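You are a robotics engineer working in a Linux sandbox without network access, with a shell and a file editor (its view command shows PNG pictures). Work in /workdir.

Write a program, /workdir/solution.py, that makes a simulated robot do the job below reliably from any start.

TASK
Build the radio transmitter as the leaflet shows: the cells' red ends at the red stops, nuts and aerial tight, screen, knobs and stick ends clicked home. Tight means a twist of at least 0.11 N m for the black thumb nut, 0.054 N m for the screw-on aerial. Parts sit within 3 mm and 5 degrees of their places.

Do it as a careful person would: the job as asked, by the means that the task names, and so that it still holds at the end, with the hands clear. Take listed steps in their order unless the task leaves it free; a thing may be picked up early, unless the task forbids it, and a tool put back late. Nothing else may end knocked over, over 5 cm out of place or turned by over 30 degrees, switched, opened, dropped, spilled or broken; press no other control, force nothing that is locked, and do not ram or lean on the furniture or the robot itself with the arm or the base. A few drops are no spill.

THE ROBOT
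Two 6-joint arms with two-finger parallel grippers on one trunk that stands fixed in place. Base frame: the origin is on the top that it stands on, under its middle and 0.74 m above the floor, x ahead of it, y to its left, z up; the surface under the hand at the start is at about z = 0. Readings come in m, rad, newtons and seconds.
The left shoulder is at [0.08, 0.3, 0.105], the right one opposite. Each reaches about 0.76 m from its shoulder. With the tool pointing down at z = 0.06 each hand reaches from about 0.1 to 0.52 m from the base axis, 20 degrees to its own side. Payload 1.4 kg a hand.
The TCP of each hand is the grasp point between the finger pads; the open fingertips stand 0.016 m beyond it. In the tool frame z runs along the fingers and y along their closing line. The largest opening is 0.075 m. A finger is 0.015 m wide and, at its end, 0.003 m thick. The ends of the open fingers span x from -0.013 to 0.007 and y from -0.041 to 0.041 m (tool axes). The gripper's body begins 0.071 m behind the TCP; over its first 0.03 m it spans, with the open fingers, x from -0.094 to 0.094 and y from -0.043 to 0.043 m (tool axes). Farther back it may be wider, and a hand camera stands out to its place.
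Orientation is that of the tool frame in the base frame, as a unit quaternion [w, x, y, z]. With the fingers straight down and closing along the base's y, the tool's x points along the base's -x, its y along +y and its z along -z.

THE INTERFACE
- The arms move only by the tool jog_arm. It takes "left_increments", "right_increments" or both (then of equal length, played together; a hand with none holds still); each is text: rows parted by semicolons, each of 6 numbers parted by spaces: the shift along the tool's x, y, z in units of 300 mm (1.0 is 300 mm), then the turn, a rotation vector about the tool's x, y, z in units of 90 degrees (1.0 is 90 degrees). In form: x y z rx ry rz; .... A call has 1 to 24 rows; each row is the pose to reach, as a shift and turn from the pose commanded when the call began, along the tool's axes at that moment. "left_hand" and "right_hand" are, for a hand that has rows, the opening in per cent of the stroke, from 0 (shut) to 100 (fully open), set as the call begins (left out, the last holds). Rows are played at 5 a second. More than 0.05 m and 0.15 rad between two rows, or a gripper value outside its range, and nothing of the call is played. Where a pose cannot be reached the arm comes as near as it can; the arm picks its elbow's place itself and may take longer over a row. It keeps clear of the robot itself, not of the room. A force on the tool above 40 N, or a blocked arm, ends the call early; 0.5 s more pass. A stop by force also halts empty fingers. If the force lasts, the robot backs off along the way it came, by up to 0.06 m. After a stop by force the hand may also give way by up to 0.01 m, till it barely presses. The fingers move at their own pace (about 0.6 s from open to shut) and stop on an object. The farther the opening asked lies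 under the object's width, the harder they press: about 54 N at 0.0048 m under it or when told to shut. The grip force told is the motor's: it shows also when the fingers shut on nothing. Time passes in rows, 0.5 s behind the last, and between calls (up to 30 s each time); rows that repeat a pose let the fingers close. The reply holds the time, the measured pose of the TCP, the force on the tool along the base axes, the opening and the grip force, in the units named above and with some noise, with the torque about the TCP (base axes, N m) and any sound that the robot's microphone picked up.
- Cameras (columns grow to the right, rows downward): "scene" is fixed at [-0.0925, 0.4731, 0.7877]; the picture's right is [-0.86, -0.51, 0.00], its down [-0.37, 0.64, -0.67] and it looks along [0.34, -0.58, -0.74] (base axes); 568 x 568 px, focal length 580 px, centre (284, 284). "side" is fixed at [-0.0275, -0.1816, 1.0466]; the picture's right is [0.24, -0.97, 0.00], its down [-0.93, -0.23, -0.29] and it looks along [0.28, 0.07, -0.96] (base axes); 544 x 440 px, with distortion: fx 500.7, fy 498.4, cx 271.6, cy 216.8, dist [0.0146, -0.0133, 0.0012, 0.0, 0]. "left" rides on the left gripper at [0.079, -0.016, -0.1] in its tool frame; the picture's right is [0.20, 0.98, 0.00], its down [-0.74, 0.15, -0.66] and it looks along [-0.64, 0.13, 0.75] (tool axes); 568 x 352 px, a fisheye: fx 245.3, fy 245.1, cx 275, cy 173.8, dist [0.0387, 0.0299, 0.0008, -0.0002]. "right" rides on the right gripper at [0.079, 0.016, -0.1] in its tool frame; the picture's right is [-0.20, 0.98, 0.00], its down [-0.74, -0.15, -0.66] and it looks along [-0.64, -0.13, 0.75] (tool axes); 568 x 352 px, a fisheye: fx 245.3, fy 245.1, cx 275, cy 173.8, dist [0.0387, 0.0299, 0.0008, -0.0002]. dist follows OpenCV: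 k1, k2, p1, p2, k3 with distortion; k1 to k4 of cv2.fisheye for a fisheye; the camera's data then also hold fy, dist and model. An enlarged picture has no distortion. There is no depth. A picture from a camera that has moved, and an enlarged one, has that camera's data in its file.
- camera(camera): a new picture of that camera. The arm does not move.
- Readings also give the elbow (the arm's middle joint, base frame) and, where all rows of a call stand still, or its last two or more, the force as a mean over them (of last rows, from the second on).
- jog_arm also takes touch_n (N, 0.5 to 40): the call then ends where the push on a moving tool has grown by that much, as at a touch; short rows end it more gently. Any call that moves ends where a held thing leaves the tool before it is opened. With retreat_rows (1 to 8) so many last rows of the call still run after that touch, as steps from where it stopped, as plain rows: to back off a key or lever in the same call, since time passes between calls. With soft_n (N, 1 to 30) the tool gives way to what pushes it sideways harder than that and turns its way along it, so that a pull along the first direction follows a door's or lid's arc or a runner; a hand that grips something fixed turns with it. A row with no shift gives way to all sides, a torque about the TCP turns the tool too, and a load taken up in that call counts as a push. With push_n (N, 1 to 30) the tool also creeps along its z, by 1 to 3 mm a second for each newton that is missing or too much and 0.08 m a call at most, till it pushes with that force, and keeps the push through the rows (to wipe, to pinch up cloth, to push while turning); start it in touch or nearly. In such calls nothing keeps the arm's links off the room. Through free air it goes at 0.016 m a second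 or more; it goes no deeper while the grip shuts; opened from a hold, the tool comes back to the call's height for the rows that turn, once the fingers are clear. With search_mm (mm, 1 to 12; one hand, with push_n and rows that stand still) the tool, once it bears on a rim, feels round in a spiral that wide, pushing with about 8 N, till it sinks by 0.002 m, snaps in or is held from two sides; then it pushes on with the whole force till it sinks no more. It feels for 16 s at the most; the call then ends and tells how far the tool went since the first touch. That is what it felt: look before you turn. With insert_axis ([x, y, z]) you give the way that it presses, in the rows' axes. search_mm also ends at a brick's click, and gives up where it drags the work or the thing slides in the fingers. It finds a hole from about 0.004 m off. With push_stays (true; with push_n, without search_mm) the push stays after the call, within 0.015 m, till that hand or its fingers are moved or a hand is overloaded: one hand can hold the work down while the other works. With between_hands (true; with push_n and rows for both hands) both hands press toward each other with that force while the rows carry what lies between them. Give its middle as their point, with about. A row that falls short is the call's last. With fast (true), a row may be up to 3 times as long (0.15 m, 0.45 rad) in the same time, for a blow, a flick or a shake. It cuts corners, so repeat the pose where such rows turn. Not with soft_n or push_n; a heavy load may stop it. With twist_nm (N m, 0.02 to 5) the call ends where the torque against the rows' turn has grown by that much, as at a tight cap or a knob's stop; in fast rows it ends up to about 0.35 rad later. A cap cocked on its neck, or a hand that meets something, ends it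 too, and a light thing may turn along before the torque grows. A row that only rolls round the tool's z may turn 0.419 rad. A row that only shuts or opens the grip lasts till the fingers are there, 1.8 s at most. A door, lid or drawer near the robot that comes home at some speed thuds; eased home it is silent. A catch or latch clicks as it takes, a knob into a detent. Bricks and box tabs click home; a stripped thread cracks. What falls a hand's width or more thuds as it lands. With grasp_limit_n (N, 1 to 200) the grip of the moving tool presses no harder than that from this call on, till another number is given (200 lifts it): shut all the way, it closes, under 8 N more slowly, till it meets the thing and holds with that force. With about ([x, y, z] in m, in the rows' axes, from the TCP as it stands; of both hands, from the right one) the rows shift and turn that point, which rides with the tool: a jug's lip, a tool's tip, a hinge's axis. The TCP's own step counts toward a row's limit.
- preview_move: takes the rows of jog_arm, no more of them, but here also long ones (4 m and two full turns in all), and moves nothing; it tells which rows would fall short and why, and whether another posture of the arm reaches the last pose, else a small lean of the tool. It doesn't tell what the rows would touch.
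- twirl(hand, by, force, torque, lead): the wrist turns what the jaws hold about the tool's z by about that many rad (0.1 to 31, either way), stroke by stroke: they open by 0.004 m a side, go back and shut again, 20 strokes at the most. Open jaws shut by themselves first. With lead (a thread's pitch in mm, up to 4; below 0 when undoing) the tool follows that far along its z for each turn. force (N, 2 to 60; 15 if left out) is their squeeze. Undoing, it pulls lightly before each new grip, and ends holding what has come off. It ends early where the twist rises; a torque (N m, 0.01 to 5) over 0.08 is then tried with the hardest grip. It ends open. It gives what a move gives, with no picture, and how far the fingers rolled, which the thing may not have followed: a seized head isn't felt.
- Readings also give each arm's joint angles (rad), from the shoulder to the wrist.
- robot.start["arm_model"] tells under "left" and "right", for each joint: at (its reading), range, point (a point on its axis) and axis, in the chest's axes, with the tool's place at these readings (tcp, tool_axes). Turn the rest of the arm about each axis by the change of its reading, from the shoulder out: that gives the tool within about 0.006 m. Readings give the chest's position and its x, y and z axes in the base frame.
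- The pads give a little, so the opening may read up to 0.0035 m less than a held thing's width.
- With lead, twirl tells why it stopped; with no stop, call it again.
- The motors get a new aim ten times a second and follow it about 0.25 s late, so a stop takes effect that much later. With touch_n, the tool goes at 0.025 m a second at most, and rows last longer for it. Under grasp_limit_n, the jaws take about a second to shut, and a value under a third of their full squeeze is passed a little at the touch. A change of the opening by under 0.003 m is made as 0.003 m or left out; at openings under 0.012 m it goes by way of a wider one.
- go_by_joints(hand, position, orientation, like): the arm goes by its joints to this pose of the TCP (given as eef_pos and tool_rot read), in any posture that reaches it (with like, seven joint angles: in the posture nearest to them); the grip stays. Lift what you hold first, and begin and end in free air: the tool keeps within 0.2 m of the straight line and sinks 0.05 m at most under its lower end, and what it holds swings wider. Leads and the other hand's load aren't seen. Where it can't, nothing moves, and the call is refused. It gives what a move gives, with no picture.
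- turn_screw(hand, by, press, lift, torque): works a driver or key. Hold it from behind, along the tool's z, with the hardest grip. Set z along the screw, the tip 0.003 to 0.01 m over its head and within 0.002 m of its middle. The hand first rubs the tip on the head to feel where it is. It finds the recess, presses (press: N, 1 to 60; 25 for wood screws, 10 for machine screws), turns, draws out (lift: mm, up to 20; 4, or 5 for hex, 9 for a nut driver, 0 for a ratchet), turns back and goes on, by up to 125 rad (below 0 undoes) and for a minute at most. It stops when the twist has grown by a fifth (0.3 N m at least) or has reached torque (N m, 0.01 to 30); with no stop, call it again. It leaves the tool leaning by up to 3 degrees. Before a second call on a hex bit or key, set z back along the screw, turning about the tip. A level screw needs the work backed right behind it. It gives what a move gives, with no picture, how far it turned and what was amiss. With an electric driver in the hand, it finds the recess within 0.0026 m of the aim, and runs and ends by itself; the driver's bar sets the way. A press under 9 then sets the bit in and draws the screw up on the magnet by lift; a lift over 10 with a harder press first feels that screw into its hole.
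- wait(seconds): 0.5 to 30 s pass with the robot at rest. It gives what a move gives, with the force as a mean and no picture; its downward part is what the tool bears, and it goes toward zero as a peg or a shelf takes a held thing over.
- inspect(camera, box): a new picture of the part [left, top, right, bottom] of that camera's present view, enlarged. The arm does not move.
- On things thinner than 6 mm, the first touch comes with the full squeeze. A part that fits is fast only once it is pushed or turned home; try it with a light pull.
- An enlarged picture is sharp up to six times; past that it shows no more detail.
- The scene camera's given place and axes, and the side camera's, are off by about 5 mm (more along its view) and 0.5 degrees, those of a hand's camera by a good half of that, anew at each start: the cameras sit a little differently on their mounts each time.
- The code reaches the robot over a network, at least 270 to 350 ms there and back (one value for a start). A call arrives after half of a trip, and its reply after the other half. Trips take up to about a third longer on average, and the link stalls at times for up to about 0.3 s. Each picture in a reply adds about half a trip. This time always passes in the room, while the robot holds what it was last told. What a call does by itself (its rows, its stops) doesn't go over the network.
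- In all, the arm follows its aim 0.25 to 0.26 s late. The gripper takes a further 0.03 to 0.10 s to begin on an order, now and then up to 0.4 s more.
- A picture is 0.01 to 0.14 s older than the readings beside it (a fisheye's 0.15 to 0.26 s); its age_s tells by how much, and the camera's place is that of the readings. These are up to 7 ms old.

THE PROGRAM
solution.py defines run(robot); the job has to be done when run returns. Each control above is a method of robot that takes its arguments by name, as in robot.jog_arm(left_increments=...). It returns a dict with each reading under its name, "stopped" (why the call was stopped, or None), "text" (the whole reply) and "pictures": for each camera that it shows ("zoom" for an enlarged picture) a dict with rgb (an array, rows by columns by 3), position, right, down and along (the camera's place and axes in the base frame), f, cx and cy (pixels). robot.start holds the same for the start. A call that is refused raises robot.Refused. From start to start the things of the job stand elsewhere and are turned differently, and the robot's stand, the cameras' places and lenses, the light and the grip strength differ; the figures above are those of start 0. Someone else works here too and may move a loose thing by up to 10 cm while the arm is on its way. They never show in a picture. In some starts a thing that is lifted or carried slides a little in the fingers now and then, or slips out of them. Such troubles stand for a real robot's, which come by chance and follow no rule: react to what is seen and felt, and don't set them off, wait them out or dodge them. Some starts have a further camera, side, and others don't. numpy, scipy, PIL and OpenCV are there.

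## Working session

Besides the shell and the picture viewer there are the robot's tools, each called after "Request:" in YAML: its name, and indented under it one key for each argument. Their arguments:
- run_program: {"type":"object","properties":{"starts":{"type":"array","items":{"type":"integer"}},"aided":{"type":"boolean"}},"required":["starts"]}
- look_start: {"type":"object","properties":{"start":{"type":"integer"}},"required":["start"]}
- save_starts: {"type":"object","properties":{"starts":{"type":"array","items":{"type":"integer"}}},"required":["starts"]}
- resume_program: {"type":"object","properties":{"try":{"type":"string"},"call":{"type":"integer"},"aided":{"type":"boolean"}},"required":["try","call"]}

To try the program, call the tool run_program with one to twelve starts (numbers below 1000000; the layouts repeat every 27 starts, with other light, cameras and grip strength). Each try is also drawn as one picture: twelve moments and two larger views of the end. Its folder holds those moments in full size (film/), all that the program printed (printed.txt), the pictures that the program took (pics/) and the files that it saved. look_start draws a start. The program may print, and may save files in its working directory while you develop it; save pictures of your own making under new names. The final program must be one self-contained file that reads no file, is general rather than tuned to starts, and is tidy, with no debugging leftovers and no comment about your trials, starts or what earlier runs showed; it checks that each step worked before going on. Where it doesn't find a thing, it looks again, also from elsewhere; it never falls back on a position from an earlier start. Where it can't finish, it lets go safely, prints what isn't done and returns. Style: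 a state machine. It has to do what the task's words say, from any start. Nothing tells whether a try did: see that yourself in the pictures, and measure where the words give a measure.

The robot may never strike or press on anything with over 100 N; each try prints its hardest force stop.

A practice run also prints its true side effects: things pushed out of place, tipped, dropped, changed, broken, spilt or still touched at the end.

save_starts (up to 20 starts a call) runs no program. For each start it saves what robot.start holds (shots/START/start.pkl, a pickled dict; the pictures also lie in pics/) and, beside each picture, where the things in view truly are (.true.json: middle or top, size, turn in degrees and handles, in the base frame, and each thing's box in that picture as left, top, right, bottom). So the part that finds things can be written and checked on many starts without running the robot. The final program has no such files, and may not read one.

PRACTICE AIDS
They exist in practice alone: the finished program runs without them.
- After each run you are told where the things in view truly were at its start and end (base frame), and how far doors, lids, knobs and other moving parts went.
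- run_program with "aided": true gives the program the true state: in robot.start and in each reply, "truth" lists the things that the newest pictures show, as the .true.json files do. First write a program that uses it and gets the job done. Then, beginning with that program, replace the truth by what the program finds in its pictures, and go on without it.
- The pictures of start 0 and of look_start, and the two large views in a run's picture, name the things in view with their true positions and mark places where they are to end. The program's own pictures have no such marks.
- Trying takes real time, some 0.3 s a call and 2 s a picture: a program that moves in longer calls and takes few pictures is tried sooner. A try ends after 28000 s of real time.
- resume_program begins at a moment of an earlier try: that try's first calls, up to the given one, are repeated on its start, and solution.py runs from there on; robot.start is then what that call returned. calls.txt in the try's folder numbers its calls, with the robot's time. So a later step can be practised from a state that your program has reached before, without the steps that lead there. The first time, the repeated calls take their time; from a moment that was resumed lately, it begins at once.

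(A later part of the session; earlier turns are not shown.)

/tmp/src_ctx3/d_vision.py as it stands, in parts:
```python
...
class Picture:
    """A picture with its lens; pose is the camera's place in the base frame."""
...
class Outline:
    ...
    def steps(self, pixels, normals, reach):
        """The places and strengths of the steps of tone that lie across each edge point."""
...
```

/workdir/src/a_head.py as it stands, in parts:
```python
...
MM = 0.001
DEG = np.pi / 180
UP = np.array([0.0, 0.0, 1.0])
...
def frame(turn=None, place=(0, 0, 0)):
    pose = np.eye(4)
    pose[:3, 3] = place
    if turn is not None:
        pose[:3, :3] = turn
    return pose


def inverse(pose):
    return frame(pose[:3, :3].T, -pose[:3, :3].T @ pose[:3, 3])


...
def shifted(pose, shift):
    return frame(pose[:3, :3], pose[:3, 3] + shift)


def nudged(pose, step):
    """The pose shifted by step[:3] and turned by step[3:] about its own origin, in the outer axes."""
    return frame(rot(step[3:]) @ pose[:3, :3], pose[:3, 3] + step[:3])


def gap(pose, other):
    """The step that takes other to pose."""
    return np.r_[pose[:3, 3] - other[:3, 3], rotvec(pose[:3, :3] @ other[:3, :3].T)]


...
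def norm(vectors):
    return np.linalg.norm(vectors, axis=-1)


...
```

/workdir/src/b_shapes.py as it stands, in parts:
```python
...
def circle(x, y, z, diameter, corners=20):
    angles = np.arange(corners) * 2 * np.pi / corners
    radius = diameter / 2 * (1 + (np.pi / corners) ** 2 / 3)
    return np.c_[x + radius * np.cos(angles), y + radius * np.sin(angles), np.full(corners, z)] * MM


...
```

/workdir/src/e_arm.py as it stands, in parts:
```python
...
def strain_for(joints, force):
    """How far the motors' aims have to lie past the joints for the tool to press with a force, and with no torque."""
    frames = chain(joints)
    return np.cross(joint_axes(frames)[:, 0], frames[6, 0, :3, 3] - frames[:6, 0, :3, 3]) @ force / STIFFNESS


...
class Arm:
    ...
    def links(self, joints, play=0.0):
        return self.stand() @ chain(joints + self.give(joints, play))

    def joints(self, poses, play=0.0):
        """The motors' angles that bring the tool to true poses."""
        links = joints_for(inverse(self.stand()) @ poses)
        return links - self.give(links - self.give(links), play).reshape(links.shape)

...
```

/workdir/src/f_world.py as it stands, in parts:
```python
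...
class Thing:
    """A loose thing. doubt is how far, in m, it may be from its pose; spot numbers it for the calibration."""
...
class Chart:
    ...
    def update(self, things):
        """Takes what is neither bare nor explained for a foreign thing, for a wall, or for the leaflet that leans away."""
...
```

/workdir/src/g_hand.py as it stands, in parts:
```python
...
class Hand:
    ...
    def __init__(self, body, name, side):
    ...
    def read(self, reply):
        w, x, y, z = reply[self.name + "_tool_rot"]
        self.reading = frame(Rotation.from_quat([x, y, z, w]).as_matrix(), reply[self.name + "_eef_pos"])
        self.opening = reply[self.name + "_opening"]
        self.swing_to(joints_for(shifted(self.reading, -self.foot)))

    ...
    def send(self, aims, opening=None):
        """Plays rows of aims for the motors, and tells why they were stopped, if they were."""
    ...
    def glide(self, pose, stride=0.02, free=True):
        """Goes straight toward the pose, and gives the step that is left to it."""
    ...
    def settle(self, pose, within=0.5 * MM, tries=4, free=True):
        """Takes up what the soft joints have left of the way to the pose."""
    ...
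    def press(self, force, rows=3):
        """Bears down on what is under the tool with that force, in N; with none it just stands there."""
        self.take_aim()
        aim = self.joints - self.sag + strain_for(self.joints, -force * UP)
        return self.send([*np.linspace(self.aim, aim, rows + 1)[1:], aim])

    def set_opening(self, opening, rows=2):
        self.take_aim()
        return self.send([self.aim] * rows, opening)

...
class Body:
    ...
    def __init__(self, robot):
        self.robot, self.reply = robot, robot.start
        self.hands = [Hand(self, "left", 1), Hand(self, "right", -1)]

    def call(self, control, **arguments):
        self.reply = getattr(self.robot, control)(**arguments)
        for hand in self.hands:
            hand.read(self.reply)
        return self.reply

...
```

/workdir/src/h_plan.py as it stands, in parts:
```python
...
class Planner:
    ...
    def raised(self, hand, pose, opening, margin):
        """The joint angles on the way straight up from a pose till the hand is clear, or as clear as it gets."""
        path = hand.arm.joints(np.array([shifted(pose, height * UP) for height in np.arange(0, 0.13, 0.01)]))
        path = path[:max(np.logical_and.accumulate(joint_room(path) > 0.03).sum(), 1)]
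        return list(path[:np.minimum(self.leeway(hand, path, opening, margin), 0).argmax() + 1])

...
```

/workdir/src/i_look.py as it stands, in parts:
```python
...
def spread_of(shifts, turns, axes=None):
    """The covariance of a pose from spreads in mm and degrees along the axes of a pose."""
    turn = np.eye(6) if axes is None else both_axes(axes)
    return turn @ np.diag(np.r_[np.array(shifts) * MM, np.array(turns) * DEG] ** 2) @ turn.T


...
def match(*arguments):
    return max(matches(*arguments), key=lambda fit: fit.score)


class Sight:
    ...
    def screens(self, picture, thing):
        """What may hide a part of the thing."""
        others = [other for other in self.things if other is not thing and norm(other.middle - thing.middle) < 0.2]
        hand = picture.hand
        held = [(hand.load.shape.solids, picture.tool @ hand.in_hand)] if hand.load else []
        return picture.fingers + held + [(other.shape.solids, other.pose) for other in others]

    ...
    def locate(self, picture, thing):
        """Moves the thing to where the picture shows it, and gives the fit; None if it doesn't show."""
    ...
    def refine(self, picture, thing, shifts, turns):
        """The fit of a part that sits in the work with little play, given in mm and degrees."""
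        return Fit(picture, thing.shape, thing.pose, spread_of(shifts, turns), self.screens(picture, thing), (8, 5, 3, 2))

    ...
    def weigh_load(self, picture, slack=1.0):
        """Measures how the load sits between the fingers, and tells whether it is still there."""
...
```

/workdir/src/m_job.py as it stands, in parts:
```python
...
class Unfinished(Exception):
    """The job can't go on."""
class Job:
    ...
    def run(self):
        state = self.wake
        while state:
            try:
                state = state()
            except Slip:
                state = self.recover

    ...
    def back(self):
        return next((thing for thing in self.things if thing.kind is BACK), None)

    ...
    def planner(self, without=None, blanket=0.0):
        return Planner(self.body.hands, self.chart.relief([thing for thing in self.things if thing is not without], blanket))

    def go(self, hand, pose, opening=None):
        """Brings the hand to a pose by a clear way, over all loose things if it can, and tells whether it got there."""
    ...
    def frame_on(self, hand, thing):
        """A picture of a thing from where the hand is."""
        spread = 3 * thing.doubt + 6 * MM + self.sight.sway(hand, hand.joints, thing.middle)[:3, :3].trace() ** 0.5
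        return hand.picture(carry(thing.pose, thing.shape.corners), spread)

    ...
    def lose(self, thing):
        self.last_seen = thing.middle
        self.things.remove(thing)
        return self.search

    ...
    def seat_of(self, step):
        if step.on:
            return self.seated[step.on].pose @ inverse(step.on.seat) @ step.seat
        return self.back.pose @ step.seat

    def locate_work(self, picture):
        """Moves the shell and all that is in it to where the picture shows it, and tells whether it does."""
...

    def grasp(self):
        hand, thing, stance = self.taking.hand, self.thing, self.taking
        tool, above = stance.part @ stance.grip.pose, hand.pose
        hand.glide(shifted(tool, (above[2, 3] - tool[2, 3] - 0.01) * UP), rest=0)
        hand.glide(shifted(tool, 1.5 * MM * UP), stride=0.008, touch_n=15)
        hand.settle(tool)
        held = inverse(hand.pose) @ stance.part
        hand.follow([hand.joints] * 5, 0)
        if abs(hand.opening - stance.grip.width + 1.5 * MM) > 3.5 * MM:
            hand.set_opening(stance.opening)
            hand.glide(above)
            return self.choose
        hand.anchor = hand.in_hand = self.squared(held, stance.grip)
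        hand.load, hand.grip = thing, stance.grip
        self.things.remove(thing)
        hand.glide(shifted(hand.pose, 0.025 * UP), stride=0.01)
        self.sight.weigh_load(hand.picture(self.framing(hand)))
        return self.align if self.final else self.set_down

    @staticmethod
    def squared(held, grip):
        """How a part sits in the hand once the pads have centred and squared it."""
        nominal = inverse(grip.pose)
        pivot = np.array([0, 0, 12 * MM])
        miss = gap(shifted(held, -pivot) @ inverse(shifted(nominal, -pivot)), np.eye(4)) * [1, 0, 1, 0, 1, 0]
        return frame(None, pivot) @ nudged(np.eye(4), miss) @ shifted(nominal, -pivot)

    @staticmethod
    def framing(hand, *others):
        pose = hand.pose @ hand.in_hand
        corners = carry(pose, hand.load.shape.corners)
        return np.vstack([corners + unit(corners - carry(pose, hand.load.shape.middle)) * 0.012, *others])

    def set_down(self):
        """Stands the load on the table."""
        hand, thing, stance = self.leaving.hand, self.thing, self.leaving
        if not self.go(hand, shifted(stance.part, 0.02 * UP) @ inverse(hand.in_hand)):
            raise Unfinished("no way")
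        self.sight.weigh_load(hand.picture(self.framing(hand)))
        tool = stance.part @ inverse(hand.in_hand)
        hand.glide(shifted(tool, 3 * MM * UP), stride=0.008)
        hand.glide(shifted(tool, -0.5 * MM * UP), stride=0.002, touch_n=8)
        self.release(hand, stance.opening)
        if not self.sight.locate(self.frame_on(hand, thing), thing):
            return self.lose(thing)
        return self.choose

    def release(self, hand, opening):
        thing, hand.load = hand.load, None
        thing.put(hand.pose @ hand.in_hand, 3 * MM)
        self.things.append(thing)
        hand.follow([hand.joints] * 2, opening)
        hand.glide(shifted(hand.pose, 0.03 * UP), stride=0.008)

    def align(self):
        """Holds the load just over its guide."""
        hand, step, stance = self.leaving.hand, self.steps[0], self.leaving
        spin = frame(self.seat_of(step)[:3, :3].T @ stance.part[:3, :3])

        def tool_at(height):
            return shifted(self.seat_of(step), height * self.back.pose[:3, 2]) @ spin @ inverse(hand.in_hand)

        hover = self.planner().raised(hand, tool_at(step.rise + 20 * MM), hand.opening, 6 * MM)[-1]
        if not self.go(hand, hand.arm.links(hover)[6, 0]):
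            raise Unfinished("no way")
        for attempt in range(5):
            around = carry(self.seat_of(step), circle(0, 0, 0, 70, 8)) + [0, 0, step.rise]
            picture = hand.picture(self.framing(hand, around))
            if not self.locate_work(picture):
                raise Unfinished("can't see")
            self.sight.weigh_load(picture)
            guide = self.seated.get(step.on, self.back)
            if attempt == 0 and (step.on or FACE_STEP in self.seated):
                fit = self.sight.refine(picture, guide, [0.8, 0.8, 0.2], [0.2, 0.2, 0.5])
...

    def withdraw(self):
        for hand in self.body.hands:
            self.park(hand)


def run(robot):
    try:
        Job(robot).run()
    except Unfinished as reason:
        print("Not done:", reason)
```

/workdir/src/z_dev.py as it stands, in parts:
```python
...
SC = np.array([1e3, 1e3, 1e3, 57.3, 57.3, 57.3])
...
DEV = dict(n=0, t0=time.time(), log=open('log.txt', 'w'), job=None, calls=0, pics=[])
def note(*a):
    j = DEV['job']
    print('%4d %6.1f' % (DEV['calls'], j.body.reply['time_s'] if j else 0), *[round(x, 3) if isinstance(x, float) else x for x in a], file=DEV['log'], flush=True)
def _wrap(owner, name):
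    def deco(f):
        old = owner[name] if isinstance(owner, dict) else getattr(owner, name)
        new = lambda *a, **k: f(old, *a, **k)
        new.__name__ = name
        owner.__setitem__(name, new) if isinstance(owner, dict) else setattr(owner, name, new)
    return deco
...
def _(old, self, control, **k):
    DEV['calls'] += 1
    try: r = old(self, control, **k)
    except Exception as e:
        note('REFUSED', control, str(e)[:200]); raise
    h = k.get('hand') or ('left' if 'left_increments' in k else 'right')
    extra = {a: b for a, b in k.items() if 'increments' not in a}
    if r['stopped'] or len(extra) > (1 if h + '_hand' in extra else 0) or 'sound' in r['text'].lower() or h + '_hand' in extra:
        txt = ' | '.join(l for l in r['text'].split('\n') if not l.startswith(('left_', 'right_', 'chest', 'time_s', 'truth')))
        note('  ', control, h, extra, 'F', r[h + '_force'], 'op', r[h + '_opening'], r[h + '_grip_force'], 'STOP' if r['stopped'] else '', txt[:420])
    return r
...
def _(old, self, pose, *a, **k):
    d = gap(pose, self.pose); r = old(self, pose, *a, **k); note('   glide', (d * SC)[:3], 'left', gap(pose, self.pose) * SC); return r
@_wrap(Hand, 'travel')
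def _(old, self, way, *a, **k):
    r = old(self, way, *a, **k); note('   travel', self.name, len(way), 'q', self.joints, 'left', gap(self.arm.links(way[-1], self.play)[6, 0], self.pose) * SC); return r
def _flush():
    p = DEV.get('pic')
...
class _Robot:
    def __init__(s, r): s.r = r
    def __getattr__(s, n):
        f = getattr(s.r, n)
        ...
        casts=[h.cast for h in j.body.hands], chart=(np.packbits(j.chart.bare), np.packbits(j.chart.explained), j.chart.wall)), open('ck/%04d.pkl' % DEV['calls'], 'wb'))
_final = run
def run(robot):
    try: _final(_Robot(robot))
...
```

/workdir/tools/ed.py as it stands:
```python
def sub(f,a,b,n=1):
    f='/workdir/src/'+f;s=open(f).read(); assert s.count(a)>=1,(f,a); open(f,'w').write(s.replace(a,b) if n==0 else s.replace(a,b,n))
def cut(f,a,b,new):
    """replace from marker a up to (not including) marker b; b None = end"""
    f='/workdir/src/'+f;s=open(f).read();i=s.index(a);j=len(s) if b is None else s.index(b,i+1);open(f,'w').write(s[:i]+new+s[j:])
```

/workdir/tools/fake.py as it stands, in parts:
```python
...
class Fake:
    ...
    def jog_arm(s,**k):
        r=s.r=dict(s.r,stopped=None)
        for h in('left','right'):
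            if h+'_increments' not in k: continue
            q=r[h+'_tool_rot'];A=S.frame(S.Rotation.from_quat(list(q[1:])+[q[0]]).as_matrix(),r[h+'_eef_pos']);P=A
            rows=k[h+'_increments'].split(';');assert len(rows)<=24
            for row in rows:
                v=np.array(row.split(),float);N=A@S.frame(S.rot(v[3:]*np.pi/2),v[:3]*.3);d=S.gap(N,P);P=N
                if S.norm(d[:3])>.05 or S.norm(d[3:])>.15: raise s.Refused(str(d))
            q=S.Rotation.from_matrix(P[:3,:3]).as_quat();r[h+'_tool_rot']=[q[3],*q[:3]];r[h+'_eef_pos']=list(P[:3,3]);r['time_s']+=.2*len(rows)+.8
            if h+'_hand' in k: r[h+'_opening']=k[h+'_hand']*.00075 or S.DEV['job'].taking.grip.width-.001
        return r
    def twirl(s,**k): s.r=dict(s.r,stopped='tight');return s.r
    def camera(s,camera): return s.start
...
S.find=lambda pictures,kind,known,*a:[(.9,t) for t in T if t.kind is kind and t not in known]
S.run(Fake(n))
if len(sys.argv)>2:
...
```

```bash
cd /workdir; PYTHONPATH=tools python - <<'EOF'
from ed import *
sub('g_hand.py', '''    def set_opening(self''', '''    def rub(self, force, radius):
        """Bears down while going round in a spiral, so that a load finds its way off a rim."""
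        strain, pose = strain_for(self.joints, -force * UP) - self.sag, self.pose
        shares = np.r_[np.linspace(0.3, 1, 22), 0, 0]
        poses = [nudged(pose, share * np.array([radius * np.cos(turn), radius * np.sin(turn), 0, 0, 0, 2 * DEG * np.sin(0.6 * turn)]))
                 for turn, share in enumerate(shares)]
        return self.send(list(self.arm.joints(np.array(poses), self.play) + strain))

    def set_opening(self''')
cut('m_job.py', '    def grasp(self', '    @staticmethod\n    def squared', '''    def grasp(self):
        """Lowers the open fingers round the part, shuts them and lifts it."""
        hand, thing, stance = self.taking.hand, self.thing, self.taking
        tool, above = stance.part @ stance.grip.pose, hand.pose
        hand.glide(shifted(tool, 14 * MM * UP), stride=0.012)
        if hand.glide(tool, stride=0.005)[2] < -2.5 * MM:
            hand.glide(above)
            return self.choose
        hand.settle(tool, 0.7 * MM)
        held = inverse(hand.pose) @ stance.part
        hand.set_opening(0, 5)
        if abs(hand.opening - stance.grip.width + 1.5 * MM) > 3.5 * MM:
            hand.set_opening(stance.opening)
            hand.glide(above)
            return self.choose
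        hand.anchor = hand.in_hand = self.squared(held, stance.grip)
        hand.load, hand.grip = thing, stance.grip
        self.things.remove(thing)
        hand.glide(shifted(hand.pose, 0.025 * UP), stride=0.01)
        self.sight.weigh_load(hand.picture(self.framing(hand)))
        return self.carry if self.final else self.set_down

''')
cut('m_job.py', '    def set_down(self', '    def withdraw(self', '''    def set_down(self):
        """Stands the load on the table."""
        hand, thing, stance = self.leaving.hand, self.thing, self.leaving
        if not self.go(hand, shifted(stance.part, 0.02 * UP) @ inverse(hand.in_hand)):
            raise Unfinished("no way")
        self.sight.weigh_load(hand.picture(self.framing(hand)))
        tool = stance.part @ inverse(hand.in_hand)
        hand.glide(shifted(tool, 2.5 * MM * UP), stride=0.008)
        hand.glide(shifted(tool, -1.5 * MM * UP), stride=0.002, free=False)
        self.release(hand, stance.opening)
        if not self.sight.locate(self.frame_on(hand, thing), thing):
            return self.lose(thing)
        return self.choose

    def release(self, hand, opening):
        hand.press(0, 1)
        thing, hand.load = hand.load, None
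        thing.put(hand.pose @ hand.in_hand, 3 * MM)
        self.things.append(thing)
        hand.set_opening(opening)
        hand.glide(shifted(hand.pose, 0.03 * UP), stride=0.008)

    def over_seat(self, height):
        """The tool's pose that holds the load so high over its seat."""
        seat = self.seat_of(self.steps[0])
        return shifted(seat, height * self.back.pose[:3, 2]) @ self.spin @ inverse(self.leaving.hand.in_hand)

    @property
    def height(self):
        return self.leaving.hand.pose[2, 3] - self.over_seat(0)[2, 3]

    def carry(self):
        """Brings the load over its seat."""
        hand, step = self.leaving.hand, self.steps[0]
        self.spin = frame(self.seat_of(step)[:3, :3].T @ self.leaving.part[:3, :3])
        hover = self.planner().raised(hand, self.over_seat(step.rise + 20 * MM), hand.opening, 6 * MM)[-1]
        if not self.go(hand, hand.arm.links(hover)[6, 0]):
            raise Unfinished("no way")
        self.attempts = 0
        return self.align

    def study_seat(self):
        """Measures the load and the work in one picture."""
        hand, step = self.leaving.hand, self.steps[0]
        around = carry(self.seat_of(step), circle(0, 0, 0, 70, 8)) + [0, 0, step.rise]
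        picture = hand.picture(self.framing(hand, around))
        if not self.locate_work(picture):
            raise Unfinished("can't see")
        self.sight.weigh_load(picture)
        guide = self.seated.get(step.on, self.back)
        if step.on or FACE_STEP in self.seated:
            fit = self.sight.refine(picture, guide, [0.8, 0.8, 0.2], [0.2, 0.2, 0.5])
            note("guide", fit.score, fit.count, gap(fit.pose, guide.pose) * SC)
            if fit.score > FIRM:
                guide.pose = nudged(guide.pose, gap(fit.pose, guide.pose) * [1, 1, 0, 0, 0, 1])

    def align(self):
        """Holds the load just over its guide."""
        hand, step = self.leaving.hand, self.steps[0]
        for _ in range(4):
            self.study_seat()
            target = self.over_seat(step.rise + 2.5 * MM)
            miss = gap(target, hand.pose)
            note("miss", miss * SC)
            if miss[2] < -6 * MM and norm(miss[:2]) > 2 * MM:
                hand.glide(shifted(target, -0.7 * miss[2] * UP))
            hand.settle(target, 0.45 * MM if norm(miss[:3]) < 5 * MM else 1.5 * MM)
            if norm(miss[:2]) < 1.5 * MM and abs(miss[2]) < 4 * MM:
                break
        return self.insert

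    def lower(self, height):
        """Lowers the load by stages, and tells whether nothing held it up."""
        hand = self.leaving.hand
        while self.height > height + 1.2 * MM:
            if hand.glide(self.over_seat(max(self.height - 5 * MM, height)), stride=0.003, free=False)[2] < -1.8 * MM:
                return False
        return True

    def insert(self):
        """Lowers the load along its guide."""
        hand, step = self.leaving.hand, self.steps[0]
        if self.lower(step.short + 1 * MM):
            hand.settle(self.over_seat(step.short + 1 * MM), 0.5 * MM, 2, free=False)
        note("lowered", self.height * 1e3)
        if not step.short or self.height > step.short + 2 * MM:
            hand.press(2.5)
            note("pressed", self.height * 1e3)
        if self.height > (step.rise - 2.5 * MM if step.push or step.twist else step.short + 2 * MM):
            hand.rub(2, 3 * MM)
            note("rubbed", self.height * 1e3)
            self.study_seat()
            note("seen", gap(self.over_seat(0), hand.pose) * SC)
            self.attempts += 1
            if self.attempts > 3:
                raise Unfinished("stuck")
            if self.height > (step.rise - 2.5 * MM if step.push or step.twist else step.short + 2 * MM):
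                hand.glide(self.over_seat(step.rise + 4 * MM), stride=0.005, free=False)
                return self.align
        return self.fasten

    def fasten(self):
        hand, step = self.leaving.hand, self.steps[0]
        if step.push:
            for force in (8, 16, 24, 32):
                hand.press(force)
                note("pushed", force, self.height * 1e3, gap(self.over_seat(0), hand.pose) * SC)
                if "heard" in self.body.reply["text"]:
                    break
            hand.press(2.5)
            note("eased", self.height * 1e3)
        if step.twist:
            hand.press(1)
            for _ in range(4):
                reply = self.body.call("twirl", hand=hand.name, by=6, lead=1.0, torque=step.twist)
                hand.aim = None
                note("twirled", self.height * 1e3, gap(self.over_seat(0), hand.pose) * SC, hand.joints)
                self.locate_work(hand.picture(carry(self.seat_of(step), circle(0, 0, 0, 110, 8))))
                if reply["stopped"]:
                    break
        self.release(hand, min(self.leaving.opening, hand.grip.width + 8 * MM))
        return self.check

    def check(self):
        hand, step, thing = self.leaving.hand, self.steps[0], self.thing
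        picture = hand.picture(carry(self.seat_of(step), circle(0, 0, 0, 110, 8)))
        self.locate_work(picture)
        seat = thing.pose = self.seat_of(step)
        fit = match(picture, thing.shape, [seat], spread_of([0.7, 0.7, 4], [3, 3, 2]), self.sight.screens(picture, thing))
        note("check", step.kind.name, fit.score, gap(inverse(self.back.pose) @ fit.pose, step.seat) * SC)
        miss = gap(fit.pose, seat)
        thing.pose = nudged(seat, miss * [1, 1, 0, 0, 0, 1])
        self.seated[self.steps.pop(0)] = thing
        self.tries = 0
        return self.choose

''')
sub('z_dev.py', '''    d = gap(pose, self.pose); r = old(self, pose, *a, **k); note('   glide', (d * SC)[:3], 'left', gap(pose, self.pose) * SC); return r''',
'''    d = gap(pose, self.pose); r = old(self, pose, *a, **k); note('   glide', (d * SC)[:3], 'left', gap(pose, self.pose) * SC); return r
@_wrap(Hand, 'take_aim')
def _(old, self):
    if self.aim is None: note('   take_aim', self.name, 'sag', np.degrees(self.sag))
    return old(self)''')
cut('z_dev.py', "    if r['stopped'] or len(extra)", "    return r", '''    if r['stopped'] or control == 'twirl' or 'heard' in r['text'] or h + '_hand' in extra:
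        txt = ' | '.join(l for l in r['text'].split('\\n') if not l.startswith(('left', 'right', 'chest', 'time_s', 'truth', 'stops so far')))
        note('  ', control, h, extra, 'F', r[h + '_force'], 'T', r[h + '_torque'][2], 'op', r[h + '_opening'], r[h + '_grip_force'], 'STOP' if r['stopped'] else '', txt[:420])
''')
sub('z_dev.py', "_final = run\n", '''def _resume(j):
    ck = pickle.load(open(DEV['ck'], 'rb')); cal = j.sight.calibration; kinds = {k.name: k for k in globals().values() if isinstance(k, Kind)}
    for h, (mount, errors, play, lens), s, cast in zip(j.body.hands, ck['arms'], ck['sightings'], ck['casts']):
        h.arm.mount, h.arm.errors, h.play, h.lens = mount, errors, play, Picture(lens); cal.sightings[h.arm] = s; h.cast[:] = cast
    cal.spots, cal.doubt = ck['spots'], ck['doubt']
    for name, pose, doubt, spot in ck['things']:
        j.things.append(Thing(kinds[name], pose, doubt)); j.things[-1].spot = spot
    j.steps[:] = [STEPS[i] for i in ck['steps']]; j.seated.update({STEPS[s]: j.things[t] for s, t in ck['seated'].items()})
    c = j.chart; c.bare, c.explained = (np.unpackbits(x)[:c.x.size].reshape(c.x.shape) > 0 for x in ck['chart'][:2]); c.wall = ck['chart'][2]; c.update(j.things)
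    DEV['calls'] = int(os.path.basename(DEV['ck'])[:4])
    return j.choose
if os.path.exists('/workdir/resume.txt'):
    DEV['ck'] = open('/workdir/resume.txt').read().strip(); DEV['first'] = _resume
_final = run
''')
sub('z_dev.py', "def run(robot):\n", "def run(robot):\n    if 'ck' in DEV:\n        for h, a in zip(('left', 'right'), pickle.load(open(DEV['ck'], 'rb'))['arms']):\n            if h not in robot.start.setdefault('pictures', {}): robot.start['pictures'][h] = robot.camera(camera=h)['pictures'][h]\n")
sub('z_dev.py', "    def __init__(s, r): s.r = r\n", "    def __init__(s, r): s.r = r\n")
EOF
python - <<'EOF'
s=open('/workdir/tools/fake.py').read()
s=s.replace("    def twirl(","    def go_by_joints(s,**k): return s.r\n    def twirl(")
s=s.replace("            q=r[h+'_tool_rot'];A=S.frame(S.Rotation.from_quat(list(q[1:])+[q[0]]).as_matrix(),r[h+'_eef_pos']);P=A","            q=r[h+'_tool_rot'];A=S.frame(S.Rotation.from_quat(list(q[1:])+[q[0]]).as_matrix(),r[h+'_eef_pos']);P=A")
s=s.replace("S.run(Fake(n))","S.lead_for=lambda x:0*x;S.strain_for=lambda q,f:0*q\nS.run(Fake(n))")
open('/workdir/tools/fake.py','w').write(s)
EOF
bash tools/build.sh src/z_dev.py; export OMP_NUM_THREADS=1 OPENBLAS_NUM_THREADS=1; timeout 200 python tools/fake.py 8; tail -n 5 /tmp/fake/8/log.txt
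```

```text
2274 solution.py
Not done: the stick end would not go in
 646  899.2    jog_arm right {'right_hand': 36.66666666666667} F [0.9, -1.3, 0.0] T -0.04 op 0.028 0.0  
 647  901.0    glide [ 0.  0. 30.] left [-0. -0.  0. -0. -0.  0.]
 648  901.0  pic 184 locate stick end True 0.8 moved [0. 0. 0. 0. 0. 0.] z 5.3 tilt 90.00
 648  901.0 == choose stick end real 26 cpu 27
 648  901.0 end real 26 cpu 27
```

```bash
cd /workdir; grep " plan " /tmp/fake/8/log.txt | cut -c1-240 | tail -n 22
```

```text
 260  390.0 plan red gimbal [0.43 0.2  0.02] 2 0.0s [('left', 0, 42, 56, 0.1, array([0.43, 0.2 , 0.  ])), ('left', 0, 42, 46, 0.34, array([0.19, 0.13, 0.  ]))]
 278  412.6 plan blue gimbal [0.28 0.5  0.02] 2 0.0s [('left', 0, 42, 56, 0.02, array([0.28, 0.5 , 0.  ])), ('left', 0, 42, 46, 0.35, array([0.25, 0.19, 0.  ]))]
 297  440.8 plan face shell [0.41 0.37 0.02] 10 0.0s [('left', 0, 12, 26, 0.1, array([0.41, 0.37, 0.  ])), ('left', 0, 12, 26, 0.08, array([0.23, 0.15, 0.02]))]
 317  466.0 plan thumb nut [ 0.27 -0.13  0.01] 2 0.0s [('right', 0, 22, 36, 0.01, array([ 0.27, -0.13,  0.  ])), ('right', 0, 22, 36, 0.75, array([0.18, 0.1 , 0.04]))]
 341  495.8 plan thumb nut [ 0.35 -0.15  0.01] 1 0.3s [('right', 0, 22, 36, 0.0, array([ 0.35, -0.15,  0.  ])), ('right', 0, 22, 36, 0.01, array([ 0.15, -0.01,  0.  ]))]
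 356  519.2 plan thumb nut [ 0.15 -0.01  0.01] 1 0.0s [('left', 0, 22, 36, 0.01, array([ 0.15, -0.01, -0.  ])), ('left', 0, 22, 36, 0.08, array([0.29, 0.2 , 0.04]))]
 380  549.2 plan knob [0.38 0.04 0.01] 2 0.0s [('left', 0, 18, 32, 0.1, array([0.38, 0.04, 0.  ])), ('left', 0, 18, 32, 0.0, array([0.21, 0.1 , 0.04]))]
 404  583.4 plan knob [ 0.41 -0.01  0.01] 1 0.0s [('left', 0, 18, 32, 0.97, array([ 0.41, -0.01,  0.  ])), ('left', 0, 18, 32, 0.01, array([0.29, 0.17, 0.04]))]
 428  618.4 plan stick end [ 0.28 -0.18  0.01] 1 0.8s [('left', 40, 14, 28, 0.58, array([ 0.27, -0.18,  0.01])), ('left', 40, 14, 28, 0.28, array([ 0.23, -0.03,  0.  ]))]
 443  642.2 plan stick end [ 0.23 -0.03  0.01] 1 0.0s [('left', 0, 14, 28, 0.05, array([ 0.23, -0.03, -0.  ])), ('left', 0, 14, 28, 0.13, array([0.19, 0.13, 0.04]))]
 467  674.6 plan stick end [ 0.22 -0.26  0.01] 1 0.8s [('right', 90, 14, 28, 0.03, array([ 0.22, -0.25,  0.01])), ('right', 90, 14, 28, 0.0, array([ 0.3 , -0.04,  0.01]))]
 483  697.2 plan stick end [ 0.29 -0.05  0.01] 1 0.8s [('right', 90, 14, 28, 0.0, array([ 0.3 , -0.04,  0.01])), ('right', 90, 14, 28, 0.0, array([ 0.3 , -0.04,  0.01]))]
 498  715.6 plan stick end [ 0.29 -0.05  0.01] 1 0.8s [('right', 90, 14, 28, 0.0, array([ 0.3 , -0.04,  0.01])), ('right', 90, 14, 28, 0.0, array([ 0.3 , -0.04,  0.01]))]
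 513  734.0 plan stick end [ 0.29 -0.05  0.01] 1 0.8s [('right', 90, 14, 28, 0.0, array([ 0.3 , -0.04,  0.01])), ('right', 90, 14, 28, 0.0, array([ 0.3 , -0.04,  0.01]))]
 528  752.6 plan stick end [ 0.29 -0.05  0.01] 1 0.9s [('right', 90, 14, 28, 0.0, array([ 0.3 , -0.04,  0.01])), ('right', 90, 14, 28, 0.0, array([ 0.3 , -0.04,  0.01]))]
 543  771.2 plan stick end [ 0.29 -0.05  0.01] 1 0.9s [('right', 90, 14, 28, 0.0, array([ 0.3 , -0.04,  0.01])), ('right', 90, 14, 28, 0.0, array([ 0.3 , -0.04,  0.01]))]
 558  789.8 plan stick end [ 0.29 -0.05  0.01] 1 0.8s [('right', 90, 14, 28, 0.0, array([ 0.3 , -0.04,  0.01])), ('right', 90, 14, 28, 0.0, array([ 0.3 , -0.04,  0.01]))]
 573  808.4 plan stick end [ 0.29 -0.05  0.01] 1 0.8s [('right', 90, 14, 28, 0.0, array([ 0.3 , -0.04,  0.01])), ('right', 90, 14, 28, 0.0, array([ 0.3 , -0.04,  0.01]))]
 588  827.0 plan stick end [ 0.29 -0.05  0.01] 1 0.8s [('right', 90, 14, 28, 0.0, array([ 0.3 , -0.04,  0.01])), ('right', 90, 14, 28, 0.0, array([ 0.3 , -0.04,  0.01]))]
 603  845.6 plan stick end [ 0.29 -0.05  0.01] 1 0.8s [('right', 90, 14, 28, 0.0, array([ 0.3 , -0.04,  0.01])), ('right', 90, 14, 28, 0.0, array([ 0.3 , -0.04,  0.01]))]
 618  864.2 plan stick end [ 0.29 -0.05  0.01] 1 0.8s [('right', 90, 14, 28, 0.0, array([ 0.3 , -0.04,  0.01])), ('right', 90, 14, 28, 0.0, array([ 0.3 , -0.04,  0.01]))]
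 633  882.6 plan stick end [ 0.29 -0.05  0.01] 1 0.8s [('right', 90, 14, 28, 0.0, array([ 0.3 , -0.04,  0.01])), ('right', 90, 14, 28, 0.0, array([ 0.3 , -0.04,  0.01]))]
```

Request:
run_program:
  starts: [13,14,10,15]
  aided: true

```text
start 13: the program ran to its end; ended at 1724 s after 1222 calls; force stops 0; side effects: none; picture: runs/011_start13/film.png
truly, at the start (base frame, m): transmitter back shell middle [0.202, -0.159, 0.026], turned -160.0 degrees; transmitter face shell middle [0.42, -0.079, 0.019], turned -71.0 degrees; main board middle [0.271, 0.115, 0.019], turned -49.0 degrees; radio module middle [0.381, -0.218, 0.023], turned -161.0 degrees; red stick gimbal middle [0.483, 0.1, 0.025], turned 76.0 degrees; toggle unit middle [0.498, -0.432, 0.026], turned -161.0 degrees; green round cell middle [0.239, -0.315, 0.013], turned 100.0 degrees; blue stick gimbal middle [0.12, -0.009, 0.025], turned -179.0 degrees; toggle unit middle [0.247, -0.579, 0.026], turned -106.0 degrees; green round cell middle [0.332, -0.467, 0.009], turned -143.0 degrees; display screen middle [0.461, -0.232, 0.01], turned 28.0 degrees; black thumb nut middle [0.421, -0.539, 0.009], turned 165.0 degrees; silver stick end middle [0.161, -0.519, 0.007], turned 128.0 degrees; yellow knob middle [0.335, -0.318, 0.008], turned -137.0 degrees; black thumb nut middle [0.262, -0.637, 0.009], turned 175.0 degrees; silver stick end middle [0.077, -0.539, 0.007], turned 157.0 degrees
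truly, at the end (base frame, m): transmitter back shell middle [0.202, -0.159, 0.026], turned -160.0 degrees; transmitter face shell middle [0.42, -0.079, 0.019], turned -71.0 degrees; main board middle [0.193, -0.132, 0.033], turned -160.0 degrees; radio module middle [0.22, -0.207, 0.027], turned -160.0 degrees; red stick gimbal middle [0.483, 0.1, 0.025], turned 76.0 degrees; toggle unit middle [0.276, -0.187, 0.03], turned 20.0 degrees; green round cell middle [0.217, -0.094, 0.02], turned -160.0 degrees; blue stick gimbal middle [0.12, -0.009, 0.025], turned -179.0 degrees; toggle unit middle [0.164, -0.229, 0.03], turned 20.0 degrees; green round cell middle [0.15, -0.12, 0.02], turned -160.0 degrees; display screen middle [0.193, -0.132, 0.026], turned -161.0 degrees; black thumb nut middle [0.421, -0.539, 0.009], turned 165.0 degrees; silver stick end middle [0.161, -0.519, 0.007], turned 128.0 degrees; yellow knob middle [0.335, -0.318, 0.008], turned -137.0 degrees; black thumb nut middle [0.262, -0.637, 0.009], turned 175.0 degrees; silver stick end middle [0.077, -0.539, 0.007], turned 157.0 degrees
Not done: the red gimbal is nowhere to be seen

start 14: the program ran to its end; ended at 429 s after 247 calls; force stops 0; side effects: tx switch left is still touched; picture: runs/011_start14/film.png
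truly, at the start (base frame, m): transmitter back shell middle [0.171, 0.134, 0.026], turned -14.0 degrees; transmitter face shell middle [0.274, 0.333, 0.019], turned 81.0 degrees; main board middle [0.288, 0.585, 0.019], turned 131.0 degrees; radio module middle [0.446, 0.086, 0.023], turned -27.0 degrees; red stick gimbal middle [0.435, 0.524, 0.025], turned -123.0 degrees; toggle unit middle [0.372, 0.104, 0.026], turned 176.0 degrees; green round cell middle [0.236, -0.125, 0.009], turned 168.0 degrees; blue stick gimbal middle [0.412, 0.44, 0.025], turned -144.0 degrees; toggle unit middle [0.217, -0.181, 0.026], turned 110.0 degrees; green round cell middle [0.266, -0.012, 0.013], turned -96.0 degrees; display screen middle [0.345, -0.006, 0.01], turned -86.0 degrees; black thumb nut middle [0.48, -0.056, 0.009], turned -61.0 degrees; silver stick end middle [0.193, -0.243, 0.007], turned 160.0 degrees; yellow knob middle [0.393, 0.141, 0.008], turned -142.0 degrees; black thumb nut middle [0.468, -0.103, 0.009], turned 91.0 degrees; silver stick end middle [0.32, -0.331, 0.007], turned -29.0 degrees
truly, at the end (base frame, m): transmitter back shell middle [0.171, 0.134, 0.026], turned -14.0 degrees; transmitter face shell middle [0.274, 0.333, 0.019], turned 81.0 degrees; main board middle [0.165, 0.107, 0.033], turned -14.0 degrees; radio module middle [0.446, 0.086, 0.023], turned -27.0 degrees; red stick gimbal middle [0.435, 0.524, 0.025], turned -123.0 degrees; toggle unit middle [0.125, 0.2, 0.043], turned 165.0 degrees; green round cell middle [0.193, 0.072, 0.02], turned -14.0 degrees; blue stick gimbal middle [0.412, 0.44, 0.025], turned -144.0 degrees; toggle unit middle [0.217, -0.181, 0.026], turned 110.0 degrees; green round cell middle [0.124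, 0.089, 0.02], turned -14.0 degrees; display screen middle [0.165, 0.107, 0.026], turned -14.0 degrees; black thumb nut middle [0.48, -0.056, 0.009], turned -61.0 degrees; silver stick end middle [0.193, -0.243, 0.007], turned 160.0 degrees; yellow knob middle [0.393, 0.141, 0.008], turned -142.0 degrees; black thumb nut middle [0.468, -0.103, 0.009], turned 91.0 degrees; silver stick end middle [0.32, -0.331, 0.007], turned -29.0 degrees
Not done: stuck

start 10: the program ran to its end; ended at 713 s after 444 calls; force stops 0; side effects: tx face is still touched; picture: runs/011_start10/film.png
truly, at the start (base frame, m): transmitter back shell middle [0.291, 0.053, 0.026], turned -90.0 degrees; transmitter face shell middle [0.372, 0.324, 0.019], turned 167.0 degrees; main board middle [0.421, 0.09, 0.019], turned -76.0 degrees; radio module middle [0.541, -0.14, 0.023], turned 15.0 degrees; red stick gimbal middle [0.108, 0.146, 0.025], turned -69.0 degrees; toggle unit middle [0.418, -0.038, 0.026], turned 25.0 degrees; green round cell middle [0.138, -0.093, 0.009], turned -112.0 degrees; blue stick gimbal middle [0.135, 0.006, 0.025], turned -116.0 degrees; toggle unit middle [0.402, -0.135, 0.026], turned 111.0 degrees; green round cell middle [0.295, -0.118, 0.013], turned -86.0 degrees; display screen middle [0.356, -0.146, 0.01], turned -107.0 degrees; black thumb nut middle [0.447, -0.088, 0.009], turned -130.0 degrees; silver stick end middle [0.229, -0.188, 0.007], turned 3.0 degrees; yellow knob middle [0.47, -0.041, 0.008], turned -34.0 degrees; black thumb nut middle [0.274, -0.284, 0.009], turned 119.0 degrees; silver stick end middle [0.338, -0.333, 0.007], turned -122.0 degrees
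truly, at the end (base frame, m): transmitter back shell middle [0.291, 0.052, 0.026], turned -90.0 degrees; transmitter face shell middle [0.291, 0.027, 0.059], turned -89.0 degrees; main board middle [0.263, 0.052, 0.033], turned -90.0 degrees; radio module middle [0.342, 0.052, 0.027], turned 90.0 degrees; red stick gimbal middle [0.306, 0.095, 0.029], turned -90.0 degrees; toggle unit middle [0.344, 0.109, 0.031], turned 90.0 degrees; green round cell middle [0.236, 0.017, 0.02], turned -90.0 degrees; blue stick gimbal middle [0.304, 0.01, 0.029], turned 180.0 degrees; toggle unit middle [0.343, -0.008, 0.03], turned 90.0 degrees; green round cell middle [0.236, 0.088, 0.02], turned -90.0 degrees; display screen middle [0.263, 0.052, 0.027], turned -90.0 degrees; black thumb nut middle [0.447, -0.088, 0.009], turned -130.0 degrees; silver stick end middle [0.229, -0.188, 0.007], turned 3.0 degrees; yellow knob middle [0.47, -0.041, 0.008], turned -34.0 degrees; black thumb nut middle [0.274, -0.284, 0.009], turned 119.0 degrees; silver stick end middle [0.338, -0.333, 0.007], turned -122.0 degrees
Not done: can't see

start 15: the program ran to its end; ended at 1348 s after 626 calls; force stops 0; side effects: none; picture: runs/011_start15/film.png
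truly, at the start (base frame, m): transmitter back shell middle [0.187, 0.13, 0.026], turned 24.0 degrees; transmitter face shell middle [0.419, 0.337, 0.019], turned 94.0 degrees; main board middle [0.382, 0.577, 0.019], turned 164.0 degrees; radio module middle [0.158, -0.171, 0.023], turned -13.0 degrees; red stick gimbal middle [0.375, 0.068, 0.025], turned -119.0 degrees; toggle unit middle [0.472, 0.121, 0.026], turned -47.0 degrees; green round cell middle [0.243, -0.05, 0.013], turned -103.0 degrees; blue stick gimbal middle [0.222, 0.477, 0.025], turned 176.0 degrees; toggle unit middle [0.174, -0.012, 0.026], turned -95.0 degrees; green round cell middle [0.29, -0.061, 0.013], turned -103.0 degrees; display screen middle [0.375, -0.008, 0.01], turned -122.0 degrees; black thumb nut middle [0.42, -0.15, 0.009], turned -9.0 degrees; silver stick end middle [0.154, -0.074, 0.007], turned 113.0 degrees; yellow knob middle [0.463, 0.047, 0.008], turned 57.0 degrees; black thumb nut middle [0.387, -0.208, 0.009], turned -12.0 degrees; silver stick end middle [0.355, -0.288, 0.007], turned -173.0 degrees
truly, at the end (base frame, m): transmitter back shell middle [0.182, 0.134, 0.026], turned 23.0 degrees; transmitter face shell middle [0.182, 0.134, 0.037], turned 23.0 degrees; main board middle [0.194, 0.108, 0.033], turned 22.0 degrees; radio module middle [0.163, 0.182, 0.027], turned -157.0 degrees; red stick gimbal middle [0.138, 0.131, 0.029], turned -157.0 degrees; toggle unit middle [0.217, 0.205, 0.03], turned -67.0 degrees; green round cell middle [0.17, 0.069, 0.02], turned 23.0 degrees; blue stick gimbal middle [0.215, 0.163, 0.029], turned 113.0 degrees; toggle unit middle [0.107, 0.158, 0.03], turned -67.0 degrees; green round cell middle [0.236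, 0.097, 0.02], turned 23.0 degrees; display screen middle [0.194, 0.108, 0.026], turned 22.0 degrees; black thumb nut middle [0.115, 0.102, 0.054], turned 18.0 degrees; silver stick end middle [0.138, 0.131, 0.056], turned 15.0 degrees; yellow knob middle [0.144, 0.088, 0.049], turned 64.0 degrees; black thumb nut middle [0.252, 0.16, 0.053], turned -172.0 degrees; silver stick end middle [0.355, -0.288, 0.007], turned -173.0 degrees
Not done: the stick end would not go in
```

```bash
cd /workdir; for s in 13 14 10 15; do tail -n1 runs/011_start$s/log.txt; done; grep -E " (check|lowered|pressed|pushed|eased|twirl|twirled|rubbed|seen|guide|SLIP)|heard" runs/011_start15/log.txt | cut -c1-330
```

```text
1222 1723.2 end real 2227 cpu 86
 247  428.7 end real 498 cpu 37
 444  712.3 end real 825 cpu 52
 626 1347.5 end real 1675 cpu 83
 133  267.2 lowered 1.513
 134  268.8 pressed 0.733
 137  273.2 == check board real 298 cpu 33
 138  273.2 check board 0.852 [-0.46  0.29  0.61 -0.18  0.02 -0.27]
 149  296.5 guide 0.801 164 [-0.06 -0.04  0.29 -0.06  0.11 -0.08]
 151  298.7 guide 0.675 203 [ 0.07 -0.12  0.24 -0.07  0.12  0.12]
 157  306.6 lowered 3.052
 158  308.3 pressed 3.078
 159  309.9 pushed 8 2.534 [ 0.93  0.21 -2.53 -0.31 -0.15 -0.18]
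 160  311.5 pushed 16 2.059 [ 1.19 -0.01 -2.06 -0.51 -0.3  -0.16]
 161  313.1    jog_arm left {} F [-0.3, 0.7, 20.9] T -0.02 op 0.023 59.4  heard: snap
 161  313.1 pushed 24 0.356 [ 1.47 -0.52 -0.36 -0.83 -0.47 -0.06]
 162  314.8 eased 1.944
 165  319.3 == check screen real 356 cpu 35
 166  319.3 check screen 0.782 [-0.16 -0.32  1.78 -0.06 -0.07  0.13]
 203  385.7 lowered 4.602
 206  390.2 == check cell real 444 cpu 38
 207  390.2 check cell 0.897 [ 0.25  0.5   1.98  0.81 -0.81  0.39]
 224  417.9 lowered 5.163
 227  422.5 == check cell real 478 cpu 39
 228  422.5 check cell 0.94 [-0.46  0.36  0.7   0.21  0.46  0.06]
 251  456.9 lowered 1.254
 252  458.6 pressed -0.325
 255  462.8 == check toggle real 523 cpu 41
 256  462.8 check toggle 0.751 [ 0.36  0.09  0.67  0.78 -0.14  0.13]
 275  494.6 lowered 0.978
 276  496.2 pressed 1.038
 279  500.8 == check toggle real 576 cpu 42
 280  500.8 check toggle 0.753 [-0.24 -0.4   1.26 -0.52 -0.25  0.28]
 317  564.0 lowered 1.253
 318  565.6 pressed 0.979
 321  570.2 == check module real 657 cpu 46
 322  570.2 check module 0.75 [ 0.24 -0.57  1.56  0.1  -0.45  0.07]
 339  596.0 lowered 0.929
 340  597.6 pressed 0.751
 343  602.1 == check red gimbal real 695 cpu 47
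 344  602.1 check red gimbal 0.82 [-0.42  0.28  0.88  0.03 -0.15  0.33]
 359  626.3 lowered 1.295
 360  628.0 pressed 0.792
 363  632.5 == check blue gimbal real 736 cpu 49
 364  632.5 check blue gimbal 0.828 [-0.   -0.14  0.87 -0.16 -0.1   0.63]
 385  663.3 lowered 0.938
 386  665.0 pressed 0.664
 389  669.5 == check face shell real 777 cpu 51
 390  669.5 check face shell 0.675 [ 0.11 -0.63  0.07 -0.39 -0.19 -0.27]
 401  692.9 guide 0.861 39 [ 0.76  0.35 -0.02 -0.02  0.02  0.02]
 403  694.7 guide 0.884 12 [-0.05  0.02 -0.   -0.01 -0.   -0.03]
 408  701.5 lowered 5.08
 409  703.1 pressed 4.672
 411  743.7    twirl right {'hand': 'right', 'by': 6, 'lead': 1.0, 'torque': 0.16} F [-1.7, -4.2, 0.1] T 0.08 op 0.021 15.7 STOP fingers rolled: 3.543 | strokes: 5 | stopped: the arm has no room for the strokes
 411  743.7 twirled 5.579 [   7.31   -5.     -5.58   -2.02   -0.11 -146.22] [ 1.33  0.48  1.43  1.21 -0.04  1.83]
 416  749.8 == check thumb nut real 895 cpu 53
 417  749.8 check thumb nut 0.799 [-0.41 -0.27  2.39  0.88  1.02  1.09]
 445  797.4 guide 0.844 39 [-1.28 -0.29 -0.03 -0.01 -0.03  0.08]
 447  799.1 guide 0.0 9 [0. 0. 0. 0. 0. 0.]
 454  808.5 lowered 5.818
 455  810.1 pressed 5.818
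 457  875.8    twirl left {'hand': 'left', 'by': 6, 'lead': 1.0, 'torque': 0.16} F [0.4, -0.1, -1.0] T -0.02 op 0.075 0.0  fingers rolled: 3.805 | strokes: 4
 457  875.8 twirled -1.839 [-0.33 -0.34  1.84 -1.3   1.88 98.15] [-0.76 -0.07  2.16  1.1   0.01  1.63]
 459  939.7    twirl left {'hand': 'left', 'by': 6, 'lead': 1.0, 'torque': 0.16} F [0.6, -0.3, 0.8] T 0.02 op 0.075 0.0  fingers rolled: 6.004 | strokes: 3
 459  939.7 twirled -1.591 [-3.09  5.06  1.59 -2.49  3.59 81.4 ] [-0.78 -0.03  2.12  1.07 -0.02  1.31]
 461 1009.0    twirl left {'hand': 'left', 'by': 6, 'lead': 1.0, 'torque': 0.16} F [-0.5, -0.7, 0.4] T -0.02 op 0.075 0.0  fingers rolled: 3.508 | strokes: 3
 461 1009.0 twirled -5.763 [  1.31  -0.64   5.76  -2.88   2.03 123.31] [-0.75 -0.15  2.25  1.1  -0.    2.06]
 463 1076.6    twirl left {'hand': 'left', 'by': 6, 'lead': 1.0, 'torque': 0.16} F [2.1, 0.0, 0.2] T 0.0 op 0.075 0.1  fingers rolled: 2.81 | strokes: 3
 463 1076.6 twirled -5.992 [  1.05   0.95   5.99  -3.46   2.69 123.83] [-0.76 -0.16  2.26  1.09 -0.01  2.06]
 468 1083.0 == check thumb nut real 1283 cpu 57
 469 1083.0 check thumb nut 0.791 [ 0.35 -0.78  1.56  0.22 -1.14 -1.16]
 494 1123.8 guide 0.76 42 [ 0.61  0.01  0.03 -0.01  0.05  0.09]
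 497 1126.6 guide 0.0 0 [0. 0. 0. 0. 0. 0.]
 503 1134.3 lowered 1.507
 504 1135.9 pressed 1.327
 505 1137.6 pushed 8 0.847 [ 0.34  1.04 -0.85  0.15 -0.09 -0.28]
 506 1139.2    jog_arm left {} F [-0.8, -0.2, 14.3] T 0.02 op 0.017 60.1  heard: snap
 506 1139.2 pushed 16 -0.562 [ 0.45  1.97  0.56  0.19 -0.25 -0.33]
 507 1140.9 eased -0.204
 510 1145.4 == check knob real 1374 cpu 60
 511 1145.4 check knob 0.654 [ 0.71 -1.26 -0.3   0.34 -0.2  -0.16]
 539 1194.8 guide 0.707 42 [ 0.31 -0.37  0.03  0.02 -0.01 -0.16]
 541 1196.6 guide 0.0 0 [0. 0. 0. 0. 0. 0.]
 547 1204.4 lowered 0.894
 548 1206.0 pressed 0.111
 549 1207.6 pushed 8 -0.886 [-2.14  1.52  0.89  0.31  0.17  0.08]
 550 1209.2 pushed 16 -1.464 [-2.29  2.23  1.46  0.5   0.07  0.33]
 551 1210.9    jog_arm left {} F [-1.9, 1.1, 23.7] T -0.04 op 0.017 59.9  heard: snap
 551 1210.9 pushed 24 -2.161 [-1.58  2.41  2.16  0.43 -0.29  0.28]
 552 1212.5 eased -1.634
 555 1217.0 == check knob real 1488 cpu 63
 556 1217.0 check knob 0.695 [ 0.4  -2.33 -1.1   1.34  0.89 -0.07]
 587 1275.6 guide 0.842 107 [ 0.88 -0.39  0.05  0.02  0.05  0.  ]
 591 1279.5 guide 0.819 62 [ 0.21  0.07  0.01 -0.    0.   -0.01]
 593 1283.2 lowered 6.097
 594 1284.8 pressed 3.0
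 595 1286.4 pushed 8 -0.093 [-0.87  1.29  0.09 -0.25  0.03  0.2 ]
 596 1288.1    jog_arm left {} F [1.1, 0.1, 15.3] T 0.0 op 0.013 59.3  heard: snap
 596 1288.1 pushed 16 -1.51 [-0.7   1.62  1.51 -0.34  0.07  0.09]
 597 1289.7 eased -1.045
 600 1294.3 == check stick end real 1599 cpu 66
 601 1294.3 check stick end 0.72 [ 1.18 -0.33 -0.28  2.17  0.07  0.88]
```

View /workdir/runs/011_start15/film.png

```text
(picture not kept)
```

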